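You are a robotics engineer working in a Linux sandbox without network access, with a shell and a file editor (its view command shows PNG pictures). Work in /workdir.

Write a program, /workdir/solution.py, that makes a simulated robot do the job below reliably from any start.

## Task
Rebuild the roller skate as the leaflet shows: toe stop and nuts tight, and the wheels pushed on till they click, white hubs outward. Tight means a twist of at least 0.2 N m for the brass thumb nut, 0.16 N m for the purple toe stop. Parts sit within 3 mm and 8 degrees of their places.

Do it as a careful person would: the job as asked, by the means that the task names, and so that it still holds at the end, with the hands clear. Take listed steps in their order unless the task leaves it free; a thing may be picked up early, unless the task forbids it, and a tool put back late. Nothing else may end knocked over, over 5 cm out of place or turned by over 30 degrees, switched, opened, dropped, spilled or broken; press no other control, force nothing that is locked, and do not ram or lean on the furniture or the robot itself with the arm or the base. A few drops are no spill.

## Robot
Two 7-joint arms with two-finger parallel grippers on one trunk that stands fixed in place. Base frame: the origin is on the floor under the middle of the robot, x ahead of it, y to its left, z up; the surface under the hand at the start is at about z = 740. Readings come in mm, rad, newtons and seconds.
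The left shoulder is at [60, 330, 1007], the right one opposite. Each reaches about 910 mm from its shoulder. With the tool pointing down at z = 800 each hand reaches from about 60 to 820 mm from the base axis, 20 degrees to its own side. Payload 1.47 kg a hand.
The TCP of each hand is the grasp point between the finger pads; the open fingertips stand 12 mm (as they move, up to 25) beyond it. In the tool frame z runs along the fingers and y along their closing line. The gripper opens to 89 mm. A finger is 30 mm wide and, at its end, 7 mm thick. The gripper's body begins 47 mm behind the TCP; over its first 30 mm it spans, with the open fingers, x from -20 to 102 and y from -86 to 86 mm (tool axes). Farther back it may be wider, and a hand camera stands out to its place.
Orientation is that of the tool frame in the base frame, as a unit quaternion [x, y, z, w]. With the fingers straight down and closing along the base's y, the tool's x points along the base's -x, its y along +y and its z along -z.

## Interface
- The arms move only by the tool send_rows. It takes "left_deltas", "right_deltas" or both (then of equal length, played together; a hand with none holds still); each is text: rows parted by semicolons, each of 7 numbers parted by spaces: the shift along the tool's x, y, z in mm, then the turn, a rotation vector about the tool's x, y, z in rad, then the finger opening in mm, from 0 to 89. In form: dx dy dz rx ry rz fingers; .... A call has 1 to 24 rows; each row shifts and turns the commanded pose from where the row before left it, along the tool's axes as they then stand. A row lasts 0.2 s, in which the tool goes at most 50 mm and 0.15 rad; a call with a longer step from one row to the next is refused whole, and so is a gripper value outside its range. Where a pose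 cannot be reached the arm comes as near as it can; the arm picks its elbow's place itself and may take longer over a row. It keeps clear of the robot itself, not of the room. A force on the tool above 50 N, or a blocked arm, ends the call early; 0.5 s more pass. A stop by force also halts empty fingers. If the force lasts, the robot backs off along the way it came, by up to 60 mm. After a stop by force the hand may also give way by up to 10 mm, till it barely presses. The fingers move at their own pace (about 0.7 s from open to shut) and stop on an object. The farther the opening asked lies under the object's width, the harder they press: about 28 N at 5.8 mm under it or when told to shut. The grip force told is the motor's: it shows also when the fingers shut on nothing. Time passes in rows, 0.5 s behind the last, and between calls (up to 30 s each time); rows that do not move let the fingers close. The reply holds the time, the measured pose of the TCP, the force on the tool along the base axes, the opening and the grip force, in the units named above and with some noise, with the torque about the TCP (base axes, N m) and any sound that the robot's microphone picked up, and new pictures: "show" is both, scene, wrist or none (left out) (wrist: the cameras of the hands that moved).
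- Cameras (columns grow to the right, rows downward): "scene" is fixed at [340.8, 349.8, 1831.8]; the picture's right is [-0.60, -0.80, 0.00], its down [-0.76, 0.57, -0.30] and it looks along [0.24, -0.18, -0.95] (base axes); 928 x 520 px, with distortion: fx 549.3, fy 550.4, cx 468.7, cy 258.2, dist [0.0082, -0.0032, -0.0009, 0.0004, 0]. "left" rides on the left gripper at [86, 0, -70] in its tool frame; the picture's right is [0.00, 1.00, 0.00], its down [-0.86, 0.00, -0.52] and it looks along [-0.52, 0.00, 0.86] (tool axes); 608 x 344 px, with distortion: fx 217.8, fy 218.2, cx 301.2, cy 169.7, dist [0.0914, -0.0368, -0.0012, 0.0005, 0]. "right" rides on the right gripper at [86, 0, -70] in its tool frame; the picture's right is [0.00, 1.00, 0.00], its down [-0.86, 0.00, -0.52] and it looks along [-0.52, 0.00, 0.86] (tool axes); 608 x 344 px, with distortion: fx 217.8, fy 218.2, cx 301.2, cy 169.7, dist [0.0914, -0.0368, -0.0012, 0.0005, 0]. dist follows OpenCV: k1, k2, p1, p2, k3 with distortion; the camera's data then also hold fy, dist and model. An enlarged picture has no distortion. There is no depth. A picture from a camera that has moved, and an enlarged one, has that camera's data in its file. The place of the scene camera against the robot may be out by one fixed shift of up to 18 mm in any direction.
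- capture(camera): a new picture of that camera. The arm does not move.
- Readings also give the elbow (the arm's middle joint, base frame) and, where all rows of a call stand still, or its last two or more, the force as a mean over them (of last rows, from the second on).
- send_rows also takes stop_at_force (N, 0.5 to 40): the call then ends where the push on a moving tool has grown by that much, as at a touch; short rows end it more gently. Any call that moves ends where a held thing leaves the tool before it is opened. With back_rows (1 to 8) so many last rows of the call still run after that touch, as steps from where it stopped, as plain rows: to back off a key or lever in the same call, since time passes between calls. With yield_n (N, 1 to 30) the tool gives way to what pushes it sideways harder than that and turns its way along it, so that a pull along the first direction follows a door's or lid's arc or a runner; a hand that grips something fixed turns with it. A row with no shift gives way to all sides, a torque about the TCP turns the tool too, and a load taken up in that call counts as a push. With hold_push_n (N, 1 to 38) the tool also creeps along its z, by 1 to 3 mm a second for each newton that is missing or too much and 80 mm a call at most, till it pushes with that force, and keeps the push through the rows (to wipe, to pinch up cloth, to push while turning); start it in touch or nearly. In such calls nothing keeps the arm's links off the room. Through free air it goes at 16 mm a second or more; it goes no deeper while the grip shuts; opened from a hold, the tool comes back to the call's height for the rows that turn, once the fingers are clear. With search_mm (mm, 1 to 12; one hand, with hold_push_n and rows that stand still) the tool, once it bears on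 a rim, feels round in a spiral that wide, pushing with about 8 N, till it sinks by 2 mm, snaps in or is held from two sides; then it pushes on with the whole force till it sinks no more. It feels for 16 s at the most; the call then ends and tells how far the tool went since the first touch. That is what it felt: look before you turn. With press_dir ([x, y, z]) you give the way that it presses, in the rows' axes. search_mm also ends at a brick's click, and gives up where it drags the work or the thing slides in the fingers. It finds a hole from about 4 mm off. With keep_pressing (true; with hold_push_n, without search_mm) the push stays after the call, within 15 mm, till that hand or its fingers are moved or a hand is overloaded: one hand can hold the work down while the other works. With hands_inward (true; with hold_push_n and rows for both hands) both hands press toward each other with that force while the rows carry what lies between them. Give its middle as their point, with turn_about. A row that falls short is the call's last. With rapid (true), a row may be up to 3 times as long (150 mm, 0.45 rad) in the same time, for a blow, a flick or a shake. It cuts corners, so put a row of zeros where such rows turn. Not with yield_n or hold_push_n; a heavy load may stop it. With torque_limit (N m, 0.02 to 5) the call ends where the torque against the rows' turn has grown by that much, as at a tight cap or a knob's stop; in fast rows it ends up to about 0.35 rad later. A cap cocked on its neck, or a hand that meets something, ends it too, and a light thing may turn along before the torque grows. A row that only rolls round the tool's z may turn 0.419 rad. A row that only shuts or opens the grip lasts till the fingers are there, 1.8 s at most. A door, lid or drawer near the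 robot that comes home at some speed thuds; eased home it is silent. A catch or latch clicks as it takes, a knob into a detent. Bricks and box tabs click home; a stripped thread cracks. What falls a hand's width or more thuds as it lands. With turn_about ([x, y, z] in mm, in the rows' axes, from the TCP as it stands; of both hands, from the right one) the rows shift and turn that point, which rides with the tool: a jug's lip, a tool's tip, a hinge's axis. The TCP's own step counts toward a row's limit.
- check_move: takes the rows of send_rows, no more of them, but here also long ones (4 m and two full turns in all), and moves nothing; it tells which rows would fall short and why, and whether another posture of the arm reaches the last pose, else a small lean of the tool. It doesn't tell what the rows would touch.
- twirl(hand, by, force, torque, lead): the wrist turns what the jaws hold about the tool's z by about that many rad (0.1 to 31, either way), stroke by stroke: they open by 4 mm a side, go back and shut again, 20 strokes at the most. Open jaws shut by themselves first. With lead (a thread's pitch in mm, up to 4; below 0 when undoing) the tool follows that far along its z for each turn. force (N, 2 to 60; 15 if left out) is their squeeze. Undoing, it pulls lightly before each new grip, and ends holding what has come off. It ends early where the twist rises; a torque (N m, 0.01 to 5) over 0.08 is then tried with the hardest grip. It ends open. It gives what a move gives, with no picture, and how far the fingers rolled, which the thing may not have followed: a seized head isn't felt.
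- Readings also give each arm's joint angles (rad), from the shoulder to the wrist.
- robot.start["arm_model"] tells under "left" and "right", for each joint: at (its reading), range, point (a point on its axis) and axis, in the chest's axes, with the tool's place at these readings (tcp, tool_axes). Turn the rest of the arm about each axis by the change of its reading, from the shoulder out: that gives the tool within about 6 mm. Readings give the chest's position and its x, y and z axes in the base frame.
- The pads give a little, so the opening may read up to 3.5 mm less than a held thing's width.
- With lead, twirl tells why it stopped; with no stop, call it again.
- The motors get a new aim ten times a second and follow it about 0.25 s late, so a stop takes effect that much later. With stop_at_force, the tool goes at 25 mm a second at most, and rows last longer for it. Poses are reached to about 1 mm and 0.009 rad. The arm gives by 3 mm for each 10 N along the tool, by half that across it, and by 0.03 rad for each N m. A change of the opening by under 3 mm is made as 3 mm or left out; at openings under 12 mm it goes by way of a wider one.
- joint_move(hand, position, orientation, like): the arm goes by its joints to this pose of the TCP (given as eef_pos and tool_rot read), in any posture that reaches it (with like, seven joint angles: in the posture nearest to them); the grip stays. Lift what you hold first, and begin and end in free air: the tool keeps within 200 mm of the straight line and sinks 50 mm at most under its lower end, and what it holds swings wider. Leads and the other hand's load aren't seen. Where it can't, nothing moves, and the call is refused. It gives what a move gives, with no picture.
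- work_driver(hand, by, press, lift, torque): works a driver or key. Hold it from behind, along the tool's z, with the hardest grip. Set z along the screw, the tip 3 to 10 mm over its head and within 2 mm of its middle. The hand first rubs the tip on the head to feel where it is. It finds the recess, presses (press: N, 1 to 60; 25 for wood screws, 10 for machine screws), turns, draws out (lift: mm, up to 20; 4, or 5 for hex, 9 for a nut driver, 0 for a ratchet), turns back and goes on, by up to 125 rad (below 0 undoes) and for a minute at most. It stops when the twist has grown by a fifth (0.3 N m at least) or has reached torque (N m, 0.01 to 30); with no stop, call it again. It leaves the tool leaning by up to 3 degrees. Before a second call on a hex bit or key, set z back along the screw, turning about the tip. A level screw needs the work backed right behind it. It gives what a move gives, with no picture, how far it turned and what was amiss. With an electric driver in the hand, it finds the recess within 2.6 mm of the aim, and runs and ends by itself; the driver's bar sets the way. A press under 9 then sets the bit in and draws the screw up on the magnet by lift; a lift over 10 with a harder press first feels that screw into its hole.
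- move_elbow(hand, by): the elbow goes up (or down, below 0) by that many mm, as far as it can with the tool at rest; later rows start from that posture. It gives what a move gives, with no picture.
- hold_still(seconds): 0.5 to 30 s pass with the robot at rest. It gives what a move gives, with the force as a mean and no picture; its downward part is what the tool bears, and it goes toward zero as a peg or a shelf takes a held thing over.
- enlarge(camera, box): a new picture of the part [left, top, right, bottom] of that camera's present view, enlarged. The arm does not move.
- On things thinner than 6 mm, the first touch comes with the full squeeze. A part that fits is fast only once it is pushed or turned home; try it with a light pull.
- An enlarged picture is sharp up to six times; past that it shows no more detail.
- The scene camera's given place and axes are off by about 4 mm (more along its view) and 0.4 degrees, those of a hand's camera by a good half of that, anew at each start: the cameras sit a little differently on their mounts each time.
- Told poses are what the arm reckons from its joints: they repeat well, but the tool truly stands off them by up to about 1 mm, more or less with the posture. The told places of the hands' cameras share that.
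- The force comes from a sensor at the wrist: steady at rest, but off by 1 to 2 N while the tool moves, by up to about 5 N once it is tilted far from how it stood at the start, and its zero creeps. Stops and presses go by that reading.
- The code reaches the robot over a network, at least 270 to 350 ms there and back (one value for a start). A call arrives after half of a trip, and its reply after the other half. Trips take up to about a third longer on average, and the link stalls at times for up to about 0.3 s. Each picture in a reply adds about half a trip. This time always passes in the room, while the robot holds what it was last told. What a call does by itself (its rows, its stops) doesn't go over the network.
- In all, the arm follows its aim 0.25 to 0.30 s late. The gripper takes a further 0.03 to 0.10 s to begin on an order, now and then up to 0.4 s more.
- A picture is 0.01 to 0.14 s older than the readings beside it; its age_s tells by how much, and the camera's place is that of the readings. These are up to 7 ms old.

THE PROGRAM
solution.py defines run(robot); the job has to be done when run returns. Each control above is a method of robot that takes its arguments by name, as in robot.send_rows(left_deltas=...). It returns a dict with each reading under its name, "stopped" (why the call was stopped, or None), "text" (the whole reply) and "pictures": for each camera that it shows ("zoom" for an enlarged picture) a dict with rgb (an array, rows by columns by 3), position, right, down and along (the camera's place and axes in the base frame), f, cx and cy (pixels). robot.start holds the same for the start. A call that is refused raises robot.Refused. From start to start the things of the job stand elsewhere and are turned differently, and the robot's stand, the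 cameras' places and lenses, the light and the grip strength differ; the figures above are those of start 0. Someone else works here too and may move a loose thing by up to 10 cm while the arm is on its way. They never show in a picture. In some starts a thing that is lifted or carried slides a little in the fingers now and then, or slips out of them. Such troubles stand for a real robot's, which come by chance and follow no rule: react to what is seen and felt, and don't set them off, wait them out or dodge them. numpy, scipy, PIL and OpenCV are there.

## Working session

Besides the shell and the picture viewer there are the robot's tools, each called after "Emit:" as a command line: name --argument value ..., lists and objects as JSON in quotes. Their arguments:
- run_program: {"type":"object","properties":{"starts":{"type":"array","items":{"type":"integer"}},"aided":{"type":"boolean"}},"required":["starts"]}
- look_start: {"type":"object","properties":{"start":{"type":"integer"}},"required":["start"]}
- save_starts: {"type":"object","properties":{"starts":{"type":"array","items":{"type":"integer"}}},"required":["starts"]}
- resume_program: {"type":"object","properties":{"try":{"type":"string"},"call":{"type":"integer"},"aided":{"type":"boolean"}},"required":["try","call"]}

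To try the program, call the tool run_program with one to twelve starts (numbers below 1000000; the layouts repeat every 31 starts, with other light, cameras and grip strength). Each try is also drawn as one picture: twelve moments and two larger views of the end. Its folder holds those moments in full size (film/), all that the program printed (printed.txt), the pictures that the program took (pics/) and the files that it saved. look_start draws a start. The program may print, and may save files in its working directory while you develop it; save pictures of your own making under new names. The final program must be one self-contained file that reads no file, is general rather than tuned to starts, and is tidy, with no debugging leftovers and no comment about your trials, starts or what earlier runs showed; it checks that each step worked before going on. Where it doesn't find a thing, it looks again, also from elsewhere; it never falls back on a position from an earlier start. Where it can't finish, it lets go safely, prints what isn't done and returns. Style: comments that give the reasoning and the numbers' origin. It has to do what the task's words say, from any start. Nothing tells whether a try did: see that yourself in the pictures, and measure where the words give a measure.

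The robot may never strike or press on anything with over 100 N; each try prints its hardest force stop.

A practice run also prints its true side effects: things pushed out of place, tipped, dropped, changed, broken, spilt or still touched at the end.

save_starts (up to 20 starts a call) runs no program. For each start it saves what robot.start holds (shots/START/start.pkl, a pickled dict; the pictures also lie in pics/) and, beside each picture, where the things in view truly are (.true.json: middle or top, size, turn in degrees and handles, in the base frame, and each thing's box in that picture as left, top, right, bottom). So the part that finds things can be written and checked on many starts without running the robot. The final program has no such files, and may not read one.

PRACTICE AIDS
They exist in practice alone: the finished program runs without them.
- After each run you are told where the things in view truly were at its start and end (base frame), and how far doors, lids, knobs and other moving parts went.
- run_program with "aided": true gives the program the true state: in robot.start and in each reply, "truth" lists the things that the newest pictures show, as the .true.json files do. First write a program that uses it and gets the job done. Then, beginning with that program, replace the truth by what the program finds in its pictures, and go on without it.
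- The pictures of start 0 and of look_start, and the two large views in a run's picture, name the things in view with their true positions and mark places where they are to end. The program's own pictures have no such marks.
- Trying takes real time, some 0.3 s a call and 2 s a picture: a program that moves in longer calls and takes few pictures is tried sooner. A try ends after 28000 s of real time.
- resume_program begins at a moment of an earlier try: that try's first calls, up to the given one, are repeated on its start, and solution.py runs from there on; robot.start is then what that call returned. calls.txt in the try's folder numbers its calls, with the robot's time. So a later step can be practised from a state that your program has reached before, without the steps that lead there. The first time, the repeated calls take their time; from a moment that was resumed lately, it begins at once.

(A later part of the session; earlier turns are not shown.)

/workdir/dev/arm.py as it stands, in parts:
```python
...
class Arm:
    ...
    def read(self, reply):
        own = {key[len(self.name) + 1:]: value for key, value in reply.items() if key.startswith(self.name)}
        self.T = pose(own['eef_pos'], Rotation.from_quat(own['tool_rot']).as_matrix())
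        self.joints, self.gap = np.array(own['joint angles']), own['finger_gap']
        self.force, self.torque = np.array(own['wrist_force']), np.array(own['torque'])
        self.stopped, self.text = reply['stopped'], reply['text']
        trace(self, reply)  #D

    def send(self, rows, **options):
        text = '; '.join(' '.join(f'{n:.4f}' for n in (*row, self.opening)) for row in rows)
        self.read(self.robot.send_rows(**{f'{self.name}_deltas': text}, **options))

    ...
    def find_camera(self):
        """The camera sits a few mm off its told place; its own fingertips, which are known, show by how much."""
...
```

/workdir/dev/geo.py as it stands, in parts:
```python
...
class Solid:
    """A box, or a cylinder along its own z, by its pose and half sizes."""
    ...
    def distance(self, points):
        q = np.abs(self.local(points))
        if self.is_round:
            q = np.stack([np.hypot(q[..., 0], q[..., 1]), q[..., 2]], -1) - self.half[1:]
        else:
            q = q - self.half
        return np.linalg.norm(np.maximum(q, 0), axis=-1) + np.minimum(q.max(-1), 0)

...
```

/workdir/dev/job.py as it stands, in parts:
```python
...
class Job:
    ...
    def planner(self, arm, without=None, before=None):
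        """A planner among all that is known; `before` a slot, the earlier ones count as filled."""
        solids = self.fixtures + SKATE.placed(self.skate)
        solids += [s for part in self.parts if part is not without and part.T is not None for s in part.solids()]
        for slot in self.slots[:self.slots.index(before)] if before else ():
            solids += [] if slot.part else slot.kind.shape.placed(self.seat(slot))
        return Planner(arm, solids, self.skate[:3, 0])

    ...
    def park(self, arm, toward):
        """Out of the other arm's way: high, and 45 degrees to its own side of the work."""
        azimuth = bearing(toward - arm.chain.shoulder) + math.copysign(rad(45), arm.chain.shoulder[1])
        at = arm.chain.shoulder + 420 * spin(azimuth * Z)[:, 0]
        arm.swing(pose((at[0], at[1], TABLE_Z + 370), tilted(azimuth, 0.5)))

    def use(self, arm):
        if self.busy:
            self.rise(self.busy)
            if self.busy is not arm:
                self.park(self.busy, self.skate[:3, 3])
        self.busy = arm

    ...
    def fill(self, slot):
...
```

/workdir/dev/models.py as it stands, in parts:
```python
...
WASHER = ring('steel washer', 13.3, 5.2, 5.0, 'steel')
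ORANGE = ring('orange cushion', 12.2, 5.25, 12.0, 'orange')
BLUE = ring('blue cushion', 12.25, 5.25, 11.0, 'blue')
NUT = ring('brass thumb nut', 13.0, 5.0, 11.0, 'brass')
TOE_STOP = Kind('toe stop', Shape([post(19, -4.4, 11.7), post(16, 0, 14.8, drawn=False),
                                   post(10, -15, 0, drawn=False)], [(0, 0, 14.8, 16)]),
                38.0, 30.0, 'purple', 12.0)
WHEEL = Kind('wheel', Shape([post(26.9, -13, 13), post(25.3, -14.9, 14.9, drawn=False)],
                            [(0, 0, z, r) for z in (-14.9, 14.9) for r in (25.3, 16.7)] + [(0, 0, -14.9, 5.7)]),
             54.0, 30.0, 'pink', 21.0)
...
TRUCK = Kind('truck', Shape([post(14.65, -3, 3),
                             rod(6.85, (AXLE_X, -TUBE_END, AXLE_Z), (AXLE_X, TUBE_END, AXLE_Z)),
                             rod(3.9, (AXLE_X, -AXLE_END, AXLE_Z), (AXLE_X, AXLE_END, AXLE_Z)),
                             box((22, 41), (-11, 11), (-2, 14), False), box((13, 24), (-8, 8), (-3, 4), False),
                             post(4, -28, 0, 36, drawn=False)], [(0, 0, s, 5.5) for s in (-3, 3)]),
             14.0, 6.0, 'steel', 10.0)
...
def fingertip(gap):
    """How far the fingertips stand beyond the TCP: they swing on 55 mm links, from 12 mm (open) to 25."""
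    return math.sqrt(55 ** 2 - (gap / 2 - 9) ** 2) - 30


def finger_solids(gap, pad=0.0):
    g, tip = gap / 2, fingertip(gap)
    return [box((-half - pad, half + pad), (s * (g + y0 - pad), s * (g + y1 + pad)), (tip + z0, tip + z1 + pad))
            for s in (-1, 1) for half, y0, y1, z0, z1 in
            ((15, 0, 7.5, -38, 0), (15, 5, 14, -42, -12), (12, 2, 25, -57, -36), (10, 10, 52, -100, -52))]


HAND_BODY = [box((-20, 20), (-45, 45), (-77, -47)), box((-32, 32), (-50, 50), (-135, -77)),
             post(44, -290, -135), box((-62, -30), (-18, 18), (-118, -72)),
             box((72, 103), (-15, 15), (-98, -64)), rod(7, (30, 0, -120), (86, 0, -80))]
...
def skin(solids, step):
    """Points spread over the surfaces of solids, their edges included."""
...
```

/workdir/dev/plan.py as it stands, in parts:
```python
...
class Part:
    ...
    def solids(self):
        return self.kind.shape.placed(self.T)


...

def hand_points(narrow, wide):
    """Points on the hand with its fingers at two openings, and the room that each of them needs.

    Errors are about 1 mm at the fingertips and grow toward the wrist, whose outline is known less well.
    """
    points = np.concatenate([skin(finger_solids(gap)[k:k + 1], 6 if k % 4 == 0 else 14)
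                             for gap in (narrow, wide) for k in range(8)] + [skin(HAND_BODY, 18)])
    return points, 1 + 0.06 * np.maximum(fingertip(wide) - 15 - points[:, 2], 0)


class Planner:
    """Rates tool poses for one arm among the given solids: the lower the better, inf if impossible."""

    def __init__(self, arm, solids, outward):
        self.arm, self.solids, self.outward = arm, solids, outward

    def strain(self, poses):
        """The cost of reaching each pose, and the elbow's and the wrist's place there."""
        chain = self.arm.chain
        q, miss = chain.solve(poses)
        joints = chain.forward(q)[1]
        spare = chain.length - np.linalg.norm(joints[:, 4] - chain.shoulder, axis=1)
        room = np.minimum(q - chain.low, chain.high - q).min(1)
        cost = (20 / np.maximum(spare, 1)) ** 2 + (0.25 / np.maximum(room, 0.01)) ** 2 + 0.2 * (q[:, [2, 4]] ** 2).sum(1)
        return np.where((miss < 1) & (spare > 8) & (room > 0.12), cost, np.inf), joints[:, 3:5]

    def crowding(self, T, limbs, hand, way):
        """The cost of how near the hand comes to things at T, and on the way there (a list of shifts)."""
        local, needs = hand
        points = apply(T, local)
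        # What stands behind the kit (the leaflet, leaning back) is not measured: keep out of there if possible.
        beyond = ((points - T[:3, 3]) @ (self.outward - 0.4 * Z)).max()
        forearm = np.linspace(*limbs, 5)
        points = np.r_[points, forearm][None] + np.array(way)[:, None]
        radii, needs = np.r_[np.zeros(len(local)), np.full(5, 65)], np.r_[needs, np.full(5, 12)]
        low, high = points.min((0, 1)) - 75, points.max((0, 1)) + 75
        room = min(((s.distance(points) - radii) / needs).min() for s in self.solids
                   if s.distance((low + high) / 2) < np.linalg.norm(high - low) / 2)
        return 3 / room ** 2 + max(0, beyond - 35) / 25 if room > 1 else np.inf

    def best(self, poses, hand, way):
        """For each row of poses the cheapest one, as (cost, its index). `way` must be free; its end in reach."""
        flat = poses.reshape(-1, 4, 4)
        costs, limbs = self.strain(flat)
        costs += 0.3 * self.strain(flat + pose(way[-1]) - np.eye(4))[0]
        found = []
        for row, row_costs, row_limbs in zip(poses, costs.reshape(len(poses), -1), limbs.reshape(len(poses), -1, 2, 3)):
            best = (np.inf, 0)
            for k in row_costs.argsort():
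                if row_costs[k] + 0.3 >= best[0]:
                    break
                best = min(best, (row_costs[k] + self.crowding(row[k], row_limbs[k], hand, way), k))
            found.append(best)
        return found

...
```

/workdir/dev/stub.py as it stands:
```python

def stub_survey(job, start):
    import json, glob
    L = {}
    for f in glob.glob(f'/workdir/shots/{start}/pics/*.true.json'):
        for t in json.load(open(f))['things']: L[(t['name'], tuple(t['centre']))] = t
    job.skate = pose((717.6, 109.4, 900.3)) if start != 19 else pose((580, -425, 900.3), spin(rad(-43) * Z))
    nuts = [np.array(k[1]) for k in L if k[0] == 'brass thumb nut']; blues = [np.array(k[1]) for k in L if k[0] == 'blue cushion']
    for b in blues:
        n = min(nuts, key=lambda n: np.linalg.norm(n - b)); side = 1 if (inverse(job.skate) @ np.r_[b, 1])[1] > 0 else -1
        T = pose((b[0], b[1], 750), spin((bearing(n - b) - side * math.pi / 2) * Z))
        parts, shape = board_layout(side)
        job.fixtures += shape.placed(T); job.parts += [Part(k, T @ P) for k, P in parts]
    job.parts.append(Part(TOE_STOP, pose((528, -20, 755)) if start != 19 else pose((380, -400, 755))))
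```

```bash
cd /workdir/dev; python3 - <<'E'
s=open('plan.py').read()
old=s[s.index("        low, high = points.min((0, 1)) - 75"):s.index("        return 3 / room ** 2")]
new='''        room = 6.0  # so many times the need count as ample
        for solid, gap in zip(self.solids, self.gaps(points.reshape(-1, 3))):
            if gap < 40:
                room = min(room, ((solid.distance(points) - radii) / needs).min())
                if room < 1:
                    break
'''
s=s.replace(old,'''        room = 4.0  # so many times the need count as ample
        for solid in self.solids:
            # Most solids are far off: a ball round each bunch of points tells so at little cost.
            near = (solid.distance(middles) < spans)[:, bunch]
            if near.any():
                room = min(room, ((solid.distance(points[near]) - (radii + 0 * near)[near]) / (needs + 0 * near)[near]).min())
''')
open('/tmp/x.py','w').write(s)
E
python3 - <<'E'
s=open('/workdir/dev/plan.py').read()
a=s.index("def hand_points("); b=s.index("    def strain(")
s=s[:a]+'''def hand_points(narrow, wide):
    """Points on the hand with its fingers at two openings, and the room that each of them needs.

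    Errors are about 1 mm at the fingertips and grow toward the wrist, whose outline is known less well.
    """
    points = np.concatenate([skin(finger_solids(narrow)[::4], 7), skin(finger_solids(wide)[::4], 7),
                             skin(finger_solids(wide), 16), skin(HAND_BODY, 24)])
    return points, 1 + 0.06 * np.maximum(fingertip(wide) - 15 - points[:, 2], 0)


class Planner:
    """Rates tool poses for one arm among the given solids: the lower the better, inf if impossible."""

    def __init__(self, arm, solids, outward):
        self.arm, self.solids, self.outward = arm, solids, outward
        reach = np.array([np.abs(s.T[:3, :3]) @ s.half for s in solids])
        middles = np.array([s.T[:3, 3] for s in solids])
        self.lows, self.highs = middles - reach, middles + reach

'''+s[b:]
old=s[s.index("        forearm = np.linspace"):s.index("    def best(")]
s=s.replace(old,'''        radii, needs = np.r_[np.zeros(len(local)), np.full(5, 65)], np.r_[needs, np.full(5, 12)]
        points, ample = np.r_[points, np.linspace(*limbs, 5)], (radii + 4 * needs)[:, None]
        room = 4.0  # in units of the need; more than this counts as ample
        for shift in way:
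            # Only points that come near a solid's bounding box are worth measuring.
            lows, highs = points + shift - ample, points + shift + ample
            for k in np.flatnonzero(((self.lows < highs.max(0)) & (self.highs > lows.min(0))).all(1)):
                near = np.flatnonzero(lows[:, 2] < self.highs[k, 2])
                near = near[((lows[near] < self.highs[k]) & (highs[near] > self.lows[k])).all(1)]
                if len(near):
                    room = min(room, ((self.solids[k].distance(points[near] + shift) - radii[near]) / needs[near]).min())
                if room <= 1:
                    return np.inf
        return 3 / room ** 2 + max(0, beyond - 35) / 25

''')
s=s.replace("if row_costs[k] + 0.3 >= best[0]:","if row_costs[k] + 0.8 >= best[0]:")
open('/workdir/dev/plan.py','w').write(s)
E
python3 t6.py 0 | cut -c1-150
cat > harness.py <<'E'

class Counting:
    def __init__(self, robot, start, n): self._r, self.start, self.n = robot, start, n
    def __getattr__(self, name):
        f = getattr(self._r, name)
        if name == 'Refused': return f
        def call(**kw):
            self.n += 1
            return f(**kw)
        return call
KINDS = {k.name: k for k in (WASHER, ORANGE, BLUE, NUT, TOE_STOP, WHEEL, TRUCK)}
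def checkpoint(job):
    st = dict(n=job.robot.n, start=job.robot.start, skate=job.skate, fixtures=[(s.T, s.half, s.is_round) for s in job.fixtures],
              parts=[(p.kind.name, p.T, job.slots.index(p.slot) if p.slot else None) for p in job.parts],
              arms=[(a.aim, a.mount, a.opening) for a in job.arms], busy=job.arms.index(job.busy) if job.busy else None)
    pickle.dump(st, open(f'ck{job.robot.n}.pkl', 'wb')); print('CHECKPOINT', job.robot.n)
def restore(robot, file):
    st = pickle.load(open(file, 'rb'))
    job = Job(Counting(robot, st['start'], st['n']))
    job.skate = st['skate']; job.fixtures = [Solid(*f) for f in st['fixtures']]
    for name, T, k in st['parts']:
        p = Part(KINDS[name], T); job.parts.append(p)
        if k is not None: p.slot = job.slots[k]; p.slot.part = p
    for a, s in zip(job.arms, st['arms']):
        a.aim, a.mount, a.opening = s
        a.send([np.zeros(6)])
    job.busy = None if st['busy'] is None else job.arms[st['busy']]
    return job
E
cat > e7.py <<'E'

def run(robot):
    if RESUME:
        job = restore(robot, RESUME)
    else:
        job = Job(Counting(robot, robot.start, 0))
        stub_survey(job, 0)
        for arm in job.arms:
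            job.park(arm, job.skate[:3, 3]); arm.find_camera()
    for slot in job.slots[1:]:
        if not slot.part:
            checkpoint(job)
            job.fill(slot)
    checkpoint(job)
    job.use(None)
E
cat > mk.sh <<'E'
#!/bin/bash
# mk.sh main [resume-file]
cd /workdir/dev
{ cat geo.py models.py arm.py plan.py job.py $EXTRA dbg.py stub.py harness.py $1.py; echo "RESUME = '$2'"; } > ../solution.py
python3 -m py_compile ../solution.py
E
chmod +x mk.sh; sed -i 's/for slot in self.slots\[:self.slots.index(before)\] if before else ():/for slot in self.slots[:self.slots.index(before)] if before else ():/' job.py; ./mk.sh e7
```

```text
0 toe stop                   l  3.02 from [528. -20.] z[ 0.49 -0.41 -0.77] xaz -40 -> z[ 0.11  0.63 -0.77] xaz 80 arc 200 0.3s
0 lower rear steel washer    l  1.18 from [684. 506.] z[ 0.49  0.1  -0.87] xaz 12 -> z[ 0.47 -0.17 -0.87] xaz -20 arc 0 1.2s
0 lower front steel washer   r  1.06 from [ 753. -205.] z[ 0.49  0.09 -0.87] xaz 11 -> z[ 0.38  0.32 -0.87] xaz 40 arc 0 0.9s
0 rear orange cushion        l  1.34 from [688. 396.] z[ 0.46  0.19 -0.87] xaz 22 -> z[ 0.47 -0.17 -0.87] xaz -20 arc 0 0.6s
0 front orange cushion       r  1.56 from [753. -95.] z[ 0.38  0.32 -0.87] xaz 41 -> z[ 0.38  0.32 -0.87] xaz 40 arc 0 0.3s
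0 rear truck                 l  1.87 from [ 637. -219.] z[ 0.47 -0.34 -0.81] xaz -100 -> z[ 0.47 -0.34 -0.81] xaz -100 arc 0 0.5s
0 front truck                l  2.34 from [567. 515.] z[-0.18  0.17 -0.97] xaz 90 -> z[ 0.17 -0.17 -0.97] xaz -92 arc 0 0.2s
0 rear blue cushion          l  1.47 from [686. 451.] z[ 0.64  0.02 -0.77] xaz 2 -> z[ 0.63 -0.11 -0.77] xaz -10 arc 0 0.6s
0 front blue cushion         r  0.98 from [ 753. -150.] z[ 0.63  0.12 -0.77] xaz 11 -> z[ 0.63  0.11 -0.77] xaz 10 arc 0 0.3s
0 upper rear steel washer    l  1.37 from [690. 341.] z[ 0.54  0.34 -0.77] xaz 32 -> z[ 0.6  -0.22 -0.77] xaz -20 arc 0 0.6s
0 upper front steel washer   r  1.33 from [752. -40.] z[ 0.43  0.25 -0.87] xaz 31 -> z[ 0.47  0.17 -0.87] xaz 20 arc 0 0.3s
0 rear brass thumb nut       l  4.12 from [682. 564.] z[ 0.6   0.24 -0.77] xaz 22 -> z[ 0.41  0.49 -0.77] xaz 50 arc 130 0.4s
0 front brass thumb nut      r  4.20 from [ 754. -263.] z[ 0.75  0.14 -0.64] xaz 11 -> z[-0.13  0.75 -0.64] xaz 100 arc 130 0.2s
0 rear left wheel            l  2.46 from [585. 334.] z[ 0.18 -0.22 -0.96] xaz -90 -> z[ 0.49 -0.22 -0.84] xaz -97 arc 0 1.0s
0 rear right wheel           r  2.91 from [647. -38.] z[ 0.15  0.42 -0.89] xaz 95 -> z[ 0.78  0.42 -0.45] xaz 112 arc 0 0.8s
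0 front right wheel          r  2.41 from [ 648. -106.] z[ 0.17  0.23 -0.96] xaz 93 -> z[ 0.49  0.22 -0.84] xaz 97 arc 0 0.5s
0 front left wheel           l  2.54 from [583. 402.] z[ 0.18 -0.22 -0.96] xaz -90 -> z[ 0.33 -0.22 -0.92] xaz -95 arc 0 0.3s
```

Emit:
run_program --starts '[0]' --aided true

```text
start 0: the program crashed; ended at 34 s after 16 calls; force stops 0; side effects: skate washer0 is still touched; picture: runs/011_start0/film.png
truly, at the start (base frame, mm): steel washer middle [690.0, 341.0, 760.0], turned -88.0 degrees; orange cushion middle [688.0, 396.0, 756.0], turned -88.0 degrees; blue cushion middle [686.0, 451.0, 755.0], turned -88.0 degrees; steel washer middle [684.0, 506.0, 760.0], turned -88.0 degrees; skate truck middle [580.0, 515.0, 773.0], turned 2.0 degrees; steel washer middle [753.0, -40.0, 760.0], turned -90.0 degrees; orange cushion middle [753.0, -95.0, 756.0], turned -90.0 degrees; blue cushion middle [753.0, -150.0, 755.0], turned -90.0 degrees; steel washer middle [754.0, -205.0, 760.0], turned -90.0 degrees; skate truck middle [650.0, -219.0, 773.0], turned 0.0 degrees; pink wheel middle [585.0, 334.0, 780.0], turned -65.0 degrees; pink wheel middle [583.0, 402.0, 780.0], turned -65.0 degrees; brass thumb nut middle [682.0, 564.0, 755.0], turned -88.0 degrees; pink wheel middle [648.0, -38.0, 780.0], turned -112.0 degrees; pink wheel middle [648.0, -106.0, 780.0], turned -112.0 degrees; brass thumb nut middle [754.0, -263.0, 755.0], turned -90.0 degrees
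truly, at the end (base frame, mm): steel washer middle [690.0, 341.0, 760.0], turned -88.0 degrees; orange cushion middle [688.0, 396.0, 756.0], turned -88.0 degrees; blue cushion middle [686.0, 451.0, 755.0], turned -88.0 degrees; steel washer middle [760.0, 109.0, 961.0], turned -121.0 degrees; skate truck middle [580.0, 515.0, 773.0], turned 2.0 degrees; steel washer middle [753.0, -40.0, 760.0], turned -90.0 degrees; orange cushion middle [753.0, -95.0, 756.0], turned -90.0 degrees; blue cushion middle [753.0, -150.0, 755.0], turned -90.0 degrees; steel washer middle [754.0, -205.0, 760.0], turned -90.0 degrees; skate truck middle [650.0, -219.0, 773.0], turned 0.0 degrees; pink wheel middle [585.0, 334.0, 780.0], turned -73.0 degrees; pink wheel middle [583.0, 402.0, 780.0], turned -77.0 degrees; brass thumb nut middle [682.0, 564.0, 755.0], turned -88.0 degrees; pink wheel middle [648.0, -38.0, 780.0], turned -112.0 degrees; pink wheel middle [648.0, -106.0, 780.0], turned -112.0 degrees; brass thumb nut middle [754.0, -263.0, 755.0], turned -90.0 degrees
5.5 l fingers<find_camera p[ 436.3  516.8 1110. ] F[0.  0.1 0.3] M[-0.02  0.02  0.  ] g44.0 q-0.5 -0.6 -0.0 2.3 0.0 0.9 0.0
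calib left 0.51 [-0.83  1.15 -1.84]
10.7 r swing<park p[ 471.3 -411.9 1110.1] F[-0.4 -0.4  0.5] M[ 0.04  0.   -0.01] g88.8 q-0.2 -0.6 0.0 2.3 -0.0 0.9 0.0
12.3 r fingers<find_camera p[ 471.6 -411.6 1110.1] F[-0.4 -0.3  0.4] M[ 0.04  0.   -0.01] g44.4 q-0.2 -0.6 0.0 2.3 -0.0 0.9 0.0
calib right 0.59 [-0.35 -1.07  3.7 ]
CHECKPOINT 6
== lower rear steel washer: left cost 1.18 from [684.05 505.97 760.5 ] z [ 0.49  0.1  -0.87] -> [ 0.47 -0.17 -0.87] arc 0
16.4 l swing<take<fill p[ 683.   505.4 1042.5] F[0.  0.2 0.4] M[-0.03  0.03 -0.02] g44.0 q-0.3 0.2 0.1 1.8 0.0 0.6 -0.1
19.1 l move<take<fill p[682.3 505.6 802.4] F[0.1 0.2 0.2] M[-0.02  0.03 -0.01] g46.8 q-0.3 0.6 0.1 2.0 0.1 0.1 -0.1
  pick steel washer 0.64 [684.8  505.87 761.16] off [ 0.75 -0.1   0.66] [-0.  0.  0.]
21.7 l move<take<fill p[683.1 504.8 784. ] F[ 0.  -0.1  0.2] M[0.   0.02 0.  ] g46.8 q-0.3 0.6 0.1 2.0 0.1 0.0 -0.1
23.2 l fingers<take<fill p[683.2 505.  784.6] F[-0.1  0.   0.4] M[-0.01  0.02  0.  ] g26.4 q-0.3 0.6 0.1 2.0 0.1 0.0 -0.1
28.0 l move<carry<fill p[738.3 115.2 997.1] F[ 0.2 -0.1  0.2] M[ 0.01  0.05 -0.01] g26.4 q0.1 0.5 0.2 1.5 -0.1 0.6 0.0
  held 0.73 [-0.73 -0.44 -0.13] [0.02 0.08 0.  ] slid 0.75 [-0.82 -0.44 -0.44] [ 0.29  1.78 -0.  ]
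  host 0.67 [ 1.18 -0.98  1.63] pin 0.63 [ 0.01 -0.03  0.01]
30.4 l move<slide_on<fill p[760.  108.6 995.8] F[0.1 0.2 0.1] M[-0.02  0.04 -0.02] g26.4 q0.1 0.6 0.2 1.4 -0.1 0.7 0.0
31.5 l move<slide_on<fill p[759.9 108.7 990.3] F[0.3 0.3 0.2] M[-0.03  0.06 -0.02] g26.4 q0.1 0.6 0.2 1.4 -0.1 0.6 0.0
  over [-0.01  0.04 -0.37]
33.9 l move<slide_on<fill p[759.8 108.8 985.7] F[0.2 0.8 0.5] M[-0.02  0.07 -0.04] g26.4 q0.1 0.6 0.2 1.4 -0.1 0.6 0.0 stopped in row 7 (left hand): the force on the tool changed by as much as was asked; the commanded pose now lies on the row's line, as far along as the tool got
  touch at [-0.19  0.08 49.03]
  height 49.02826252646399
Traceback (most recent call last):
  File "solution.py", line 1211, in run
    job.fill(slot)
    ~~~~~~~~^^^^^^
  File "solution.py", line 1119, in fill
    raise Trouble(f'the {slot.kind.name} did not go on')
<run_path>.Trouble: the steel washer did not go on
```

```bash
cd /workdir/dev; wc -l *.py; cat mk.sh; cat geo.py
```

```text
  152 arm.py
   24 dbg.py
   18 e1.py
   38 e2.py
   40 e3.py
   77 e4.py
   13 e5.py
   11 e6.py
   15 e7.py
   88 ex.py
  331 geo.py
   28 harness.py
  268 job.py
   86 lib0.py
   71 meas.py
  203 models.py
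  178 plan.py
   13 sheet.py
   14 stub.py
   20 t1.py
   14 t2.py
   10 t3.py
   10 t4.py
    8 t5.py
   13 t6.py
   16 tri.py
 1759 total
#!/bin/bash
# mk.sh main [resume-file]
cd /workdir/dev
{ cat geo.py models.py arm.py plan.py job.py $EXTRA dbg.py stub.py harness.py $1.py; echo "RESUME = '$2'"; } > ../solution.py
python3 -m py_compile ../solution.py
import collections
import itertools
import math

import cv2
import numpy as np
from scipy.optimize import linear_sum_assignment
from scipy.spatial.transform import Rotation

X, Y, Z = np.eye(3)
rad = math.radians
FIXED = 1e-4  # the leeway of a shift or turn that a fit must leave alone


# ---------------------------------------------------------------- geometry
# A pose is a 4 x 4 matrix; lengths are mm, angles rad.

def unit(v):
    v = np.asarray(v, float)
    return v / np.maximum(np.linalg.norm(v, axis=-1, keepdims=True), 1e-9)


def spin(rotvec):
    return cv2.Rodrigues(np.asarray(rotvec, float))[0]


def rotvec_of(R):
    return Rotation.from_matrix(R).as_rotvec()


def pose(p=(0, 0, 0), R=None):
    T = np.eye(4)
    T[:3, 3] = p
    if R is not None:
        T[:3, :3] = R
    return T


def inverse(T):
    return pose(-T[:3, :3].T @ T[:3, 3], T[:3, :3].T)


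def apply(T, points):
    return np.asarray(points, float) @ T[:3, :3].T + T[:3, 3]


def shifted(T, by):
    return pose(T[:3, 3] + by, T[:3, :3])


def turned(T, rotvec, about):
    """The pose T after a turn about an axis through the point `about`."""
    R = spin(rotvec)
    return pose(about + R @ (T[:3, 3] - about), R @ T[:3, :3])


def frame(axis):
    """Some rotation whose z is `axis`."""
    z = unit(axis)
    y = unit(np.cross(z, X if abs(z[0]) < 0.9 else -Z))
    return np.c_[np.cross(y, z), y, z]


def bearing(v):
    return math.atan2(v[1], v[0])


def wrap(angle):
    return (angle + math.pi) % (2 * math.pi) - math.pi


class Solid:
    """A box, or a cylinder along its own z, by its pose and half sizes."""

    def __init__(self, T, half, is_round, drawn=True):
        self.T, self.half, self.is_round, self.drawn = T, np.array(half, float), is_round, drawn

    def moved(self, T):
        return Solid(T @ self.T, self.half, self.is_round, self.drawn)

    def local(self, points):
        return (points - self.T[:3, 3]) @ self.T[:3, :3]

    def distance(self, points):
        q = np.abs(self.local(points))
        if self.is_round:
            q = np.stack([np.hypot(q[..., 0], q[..., 1]), q[..., 2]], -1) - self.half[1:]
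        else:
            q = q - self.half
        return np.linalg.norm(np.maximum(q, 0), axis=-1) + np.minimum(q.max(-1), 0)

    def hides(self, eye, points):
        """Which points it hides; it is shrunk a little so as not to hide its own outline."""
        o, d, half = self.local(eye), self.local(points) - self.local(eye), self.half - 0.15
        d[np.abs(d) < 1e-9] = 1e-9
        a, b = (-half - o) / d, (half - o) / d
        enter, leave = np.minimum(a, b).max(1), np.maximum(a, b).min(1)
        if self.is_round:
            dd = d[:, 0] ** 2 + d[:, 1] ** 2
            mid = -(d[:, :2] @ o[:2]) / dd
            chord = np.sqrt(np.maximum(mid ** 2 - (o[:2] @ o[:2] - half[0] ** 2) / dd, 0))
            enter, leave = np.maximum(enter, mid - chord), np.minimum(leave, mid + chord)
        return (enter < leave) & (enter < 1) & (leave > 0)

    def edges(self, eye, step):
        """Its rims and outline as seen from `eye`: a list of (points, tangents)."""
        c, R, h = self.T[:3, 3], self.T[:3, :3], self.half
        if self.is_round:
            ends = [c - h[2] * R[:, 2], c + h[2] * R[:, 2]]
            found = [circle(end, R, h[0], step) for end in ends]
            e = self.local(eye)
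            if math.hypot(e[0], e[1]) > 1.05 * h[0]:
                for side in (-1, 1):
                    a = bearing(e) + side * math.acos(h[0] / math.hypot(e[0], e[1]))
                    out = h[0] * (R[:, 0] * math.cos(a) + R[:, 1] * math.sin(a))
                    found.append(line(ends[0] + out, ends[1] + out, step))
            return found
        arms = (R * h).T
        return [line(mid - arms[i], mid + arms[i], step) for i in range(3)
                for mid in (c + s * arms[i - 1] + t * arms[i - 2] for s in (-1, 1) for t in (-1, 1))]


def rod(radius, start, end, drawn=True):
    start, end = np.array(start, float), np.array(end, float)
    return Solid(pose((start + end) / 2, frame(end - start)),
                 [radius, radius, np.linalg.norm(end - start) / 2], True, drawn)


def post(radius, z0, z1, x=0.0, y=0.0, drawn=True):
    return rod(radius, (x, y, z0), (x, y, z1), drawn)


def box(xs, ys, zs, drawn=True):
    spans = np.array([xs, ys, zs], float)
    return Solid(pose(spans.mean(1)), np.abs(spans[:, 1] - spans[:, 0]) / 2, False, drawn)


def circle(centre, R, radius, step):
    a = np.linspace(0, 2 * math.pi, max(12, int(2 * math.pi * radius / step)), endpoint=False)[:, None]
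    return (centre + radius * (np.cos(a) * R[:, 0] + np.sin(a) * R[:, 1]),
            np.cos(a) * R[:, 1] - np.sin(a) * R[:, 0])


def line(a, b, step):
    n = max(1, int(np.linalg.norm(b - a) / step))
    return a + (np.arange(n)[:, None] + 0.5) / n * (b - a), np.tile(unit(b - a), (n, 1))


class Shape:
    """A thing's solids, and level circles (x, y, z, radius) on them: holes, hubs, chamfers."""

    def __init__(self, solids, circles=()):
        self.solids, self.circles = list(solids), list(circles)

    def placed(self, T):
        return [s.moved(T) for s in self.solids]

    def edges(self, T, eye, step, screens=()):
        """Points and tangents of the edges that `eye` sees with the thing at T, past the solids `screens`."""
        solids = self.placed(T)
        found = [e for s in solids if s.drawn for e in s.edges(eye, step)]
        found += [circle(apply(T, c[:3]), T[:3, :3], c[3], step) for c in self.circles]
        points, tangents = (np.concatenate(part) for part in zip(*found))
        seen = np.ones(len(points), bool)
        for s in solids + list(screens):
            seen &= ~s.hides(eye, points)
        return points[seen], tangents[seen]


# ---------------------------------------------------------------- pictures

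def camera_of(picture):
    """The told pose of a picture's camera: x to the right, y down, z along the view."""
    return pose(picture['position'], spin(rotvec_of(np.c_[picture['right'], picture['down'], picture['along']])))


class View:
    """A picture with its camera; `screens` are solids known to stand in it (the fingers)."""

    def __init__(self, picture, camera=None, screens=()):
        camera = camera_of(picture) if camera is None else camera
        self.rgb, self.eye, self.axes = np.asarray(picture['rgb']), camera[:3, 3], camera[:3, :3].T
        self.f = np.array([picture['f'], picture.get('fy', picture['f'])])
        self.centre = np.array([picture['cx'], picture['cy']])
        self.dist = np.array(picture.get('dist', np.zeros(5)), float)
        self.size = np.array(self.rgb.shape[1::-1])
        self.screens = list(screens)
        self._slopes = None

    def project(self, points):
        v = (np.asarray(points, float) - self.eye) @ self.axes.T
        depth = np.maximum(v[..., 2], 1.0)
        x, y = v[..., 0] / depth, v[..., 1] / depth
        k1, k2, p1, p2, _ = self.dist
        r2 = np.minimum(x * x + y * y, 3.0)  # the lens model folds back beyond the picture's corners
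        k = 1 + k1 * r2 + k2 * r2 * r2
        u = np.stack([x * k + 2 * p1 * x * y + p2 * (r2 + 2 * x * x),
                      y * k + 2 * p2 * x * y + p1 * (r2 + 2 * y * y)], -1)
        return u * self.f + self.centre

    def inside(self, uv, margin=1):
        return ((uv >= margin) & (uv <= self.size - 1 - margin)).all(-1)

    def ray(self, uv):
        aim = (np.asarray(uv, float) - self.centre) / self.f
        v = aim.copy()
        for _ in range(12):  # undo the distortion by iteration
            d = np.concatenate([v, np.ones(v.shape[:-1] + (1,))], -1) @ self.axes
            v = v + aim - (self.project(self.eye + 100 * d) - self.centre) / self.f
        return unit(d)

    def on_level(self, uv, z):
        d = self.ray(uv)
        return self.eye + d * (z - self.eye[2]) / np.minimum(d[..., 2:], -1e-3)

    def pixel_size(self, point):
        return max((point - self.eye) @ self.axes[2], 20.0) / self.f[0]

    @property
    def slopes(self):
        """Each colour's slope along columns and rows, in units of the picture's own grain."""
        if self._slopes is None:
            image = cv2.GaussianBlur(np.log(self.rgb.astype(np.float32) + 30), (0, 0), 0.9)
            gx, gy = cv2.Sobel(image, -1, 1, 0), cv2.Sobel(image, -1, 0, 1)
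            grain = np.clip(np.percentile(np.sqrt((gx ** 2 + gy ** 2).sum(2)), 35), 0.03, 0.09)
            self._slopes = gx / np.float32(grain), gy / np.float32(grain)
        return self._slopes

    def outline(self, shape, T, screens=(), spacing=3.0):
        """The shape's visible edges: their points in space and in the picture, and their normals there."""
        step = spacing * self.pixel_size(T[:3, 3])
        points, tangents = shape.edges(T, self.eye, step, self.screens + list(screens))
        uv = self.project(points)
        along = unit(self.project(points + 0.05 * tangents) - uv)
        return points, uv, np.c_[-along[:, 1], along[:, 0]]

    def edge_peaks(self, uv, normals, reach):
        """Where edges cross each normal within `reach` pixels, and how clear they are (0 to 1)."""
        offsets = np.arange(-reach - 1, reach + 1.1, 0.5)
        at = (uv[:, None] + offsets[:, None] * normals[:, None]).astype(np.float32)
        gx, gy = (cv2.remap(g, at[..., 0], at[..., 1], cv2.INTER_LINEAR) for g in self.slopes)
        nx, ny = normals[:, 0, None, None], normals[:, 1, None, None]
        across = np.linalg.norm(gx * nx + gy * ny, axis=2)
        lengthwise = np.linalg.norm(gx * ny - gy * nx, axis=2)
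        before, here, after = across[:, :-4], across[:, 2:-2], across[:, 4:]
        peak = (here >= across[:, 1:-3]) & (here > across[:, 3:-1])
        between = np.clip((after - before) / np.maximum(2 * (2 * here - before - after), 1e-6), -0.5, 0.5)
        excess = np.maximum(here - 1.5 * lengthwise[:, 2:-2] - 0.7, 0)
        return offsets[2:-2] + between, peak * excess / (excess + 1.5)


def edge_misfits(view, shape, T, screens, reach):
    """For each edge point of the shape, the likeliest edge of the picture within `reach` pixels."""
    points, uv, normals = view.outline(shape, T, screens)
    keep = view.inside(uv, 3)
    points, uv, normals = points[keep], uv[keep], normals[keep]
    if not len(points):
        return points, normals, np.zeros(0), np.zeros(0)
    offsets, clear = view.edge_peaks(uv, normals, math.ceil(reach))
    weights = clear * np.exp(-2 * (offsets / reach) ** 2)
    best = np.arange(len(uv)), weights.argmax(1)
    return points, normals, offsets[best], weights[best]


def support(shape, T, views, screens=()):
    """How well the pictures bear out the shape at T: 0 for no edge in place, near 1 for all of them."""
    weights = np.concatenate([edge_misfits(v, shape, T, screens, 2.5)[3] for v in views])
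    return float(weights.sum() / max(len(weights), 40))


def fit(shape, guess, views, leeway, screens=(), reach=8.0, axes=None):
    """Pulls the shape's edges onto those of the pictures and returns its pose.

    leeway: how far the guess may be off, as three shifts and three turns along `axes` (else the base's).
    """
    basis = np.kron(np.eye(2), np.eye(3) if axes is None else axes)
    stiffness = basis @ np.diag(1 / np.square(leeway)) @ basis.T
    T = guess
    for reach in np.r_[np.geomspace(reach, 2.5, 6), 2.5, 2.5]:
        lhs = stiffness.copy()
        rhs = -stiffness @ np.r_[T[:3, 3] - guess[:3, 3], rotvec_of(T[:3, :3] @ guess[:3, :3].T)]
        for view in views:
            points, normals, offsets, weights = edge_misfits(view, shape, T, screens, reach)
            uv = view.project(points)
            push = np.stack([((view.project(points + 0.01 * a) - uv) * normals).sum(1) / 0.01 for a in (X, Y, Z)], 1)
            J = np.c_[push, np.cross(points - T[:3, 3], push)]
            weights = weights / 8  # neighbouring points share their errors
            lhs += J.T @ (J * weights[:, None])
            rhs += J.T @ (weights * offsets)
        step = np.linalg.solve(lhs, rhs)
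        T = shifted(turned(T, step[3:], T[:3, 3]), step[:3])
    return T


def best_fit(shape, guesses, view, leeway, screens=(), **options):
    """The best of the fits from several guesses, as (support, pose)."""
    fits = [fit(shape, guess, [view], leeway, screens, **options) for guess in guesses]
    return max(((support(shape, T, [view], screens), T) for T in fits), key=lambda f: f[0], default=(0.0, None))


def search(shape, guess, view, reach, screens=(), across=Z, count=1):
    """Slides the shape's outline over the picture, up to `reach` mm; returns the best (score, pose) pairs.

    The poses are shifted in the plane whose normal is `across`. Edges score by their direction alone,
    so that clutter averages out and faint steel edges count like strong ones.
    """
    _, uv, normals = view.outline(shape, guess, screens, 2.0)
    if len(uv) < 12:
        return []
    span = int(min(reach / view.pixel_size(guess[:3, 3]), 400)) + 1
    low = np.floor(uv.min(0)).astype(int)
    size = np.ceil(uv.max(0)).astype(int) - low + 1
    if size.max() > 1500:
        return []
    template = np.zeros((size[1], size[0], 2), np.float32)
    cells = np.rint(uv - low).astype(int)
    np.add.at(template, (cells[:, 1], cells[:, 0]),
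              np.c_[normals[:, 0] ** 2 - normals[:, 1] ** 2, 2 * normals[:, 0] * normals[:, 1]] / len(uv))
    gx, gy = view.slopes
    xx, yy, xy = (gx * gx).sum(2), (gy * gy).sum(2), (gx * gy).sum(2)
    field = cv2.GaussianBlur(np.dstack([xx - yy, 2 * xy]) / (xx + yy + 4)[..., None], (0, 0), 1.2)
    move = np.float32([[1, 0, span - low[0]], [0, 1, span - low[1]]])
    scores = cv2.matchTemplate(cv2.warpAffine(field, move, tuple(int(n) for n in size + 2 * span)),
                               template, cv2.TM_CCORR)
    found, middle = [], view.project(guess[:3, 3])
    for _ in range(count):
        _, score, _, at = cv2.minMaxLoc(scores)
        d = view.ray(middle + at - span)
        found.append((score, pose(view.eye + d * ((guess[:3, 3] - view.eye) @ across) / (d @ across), guess[:3, :3])))
        cv2.circle(scores, at, max(3, int(3 / view.pixel_size(guess[:3, 3]))), -1.0, -1)
    return found
```

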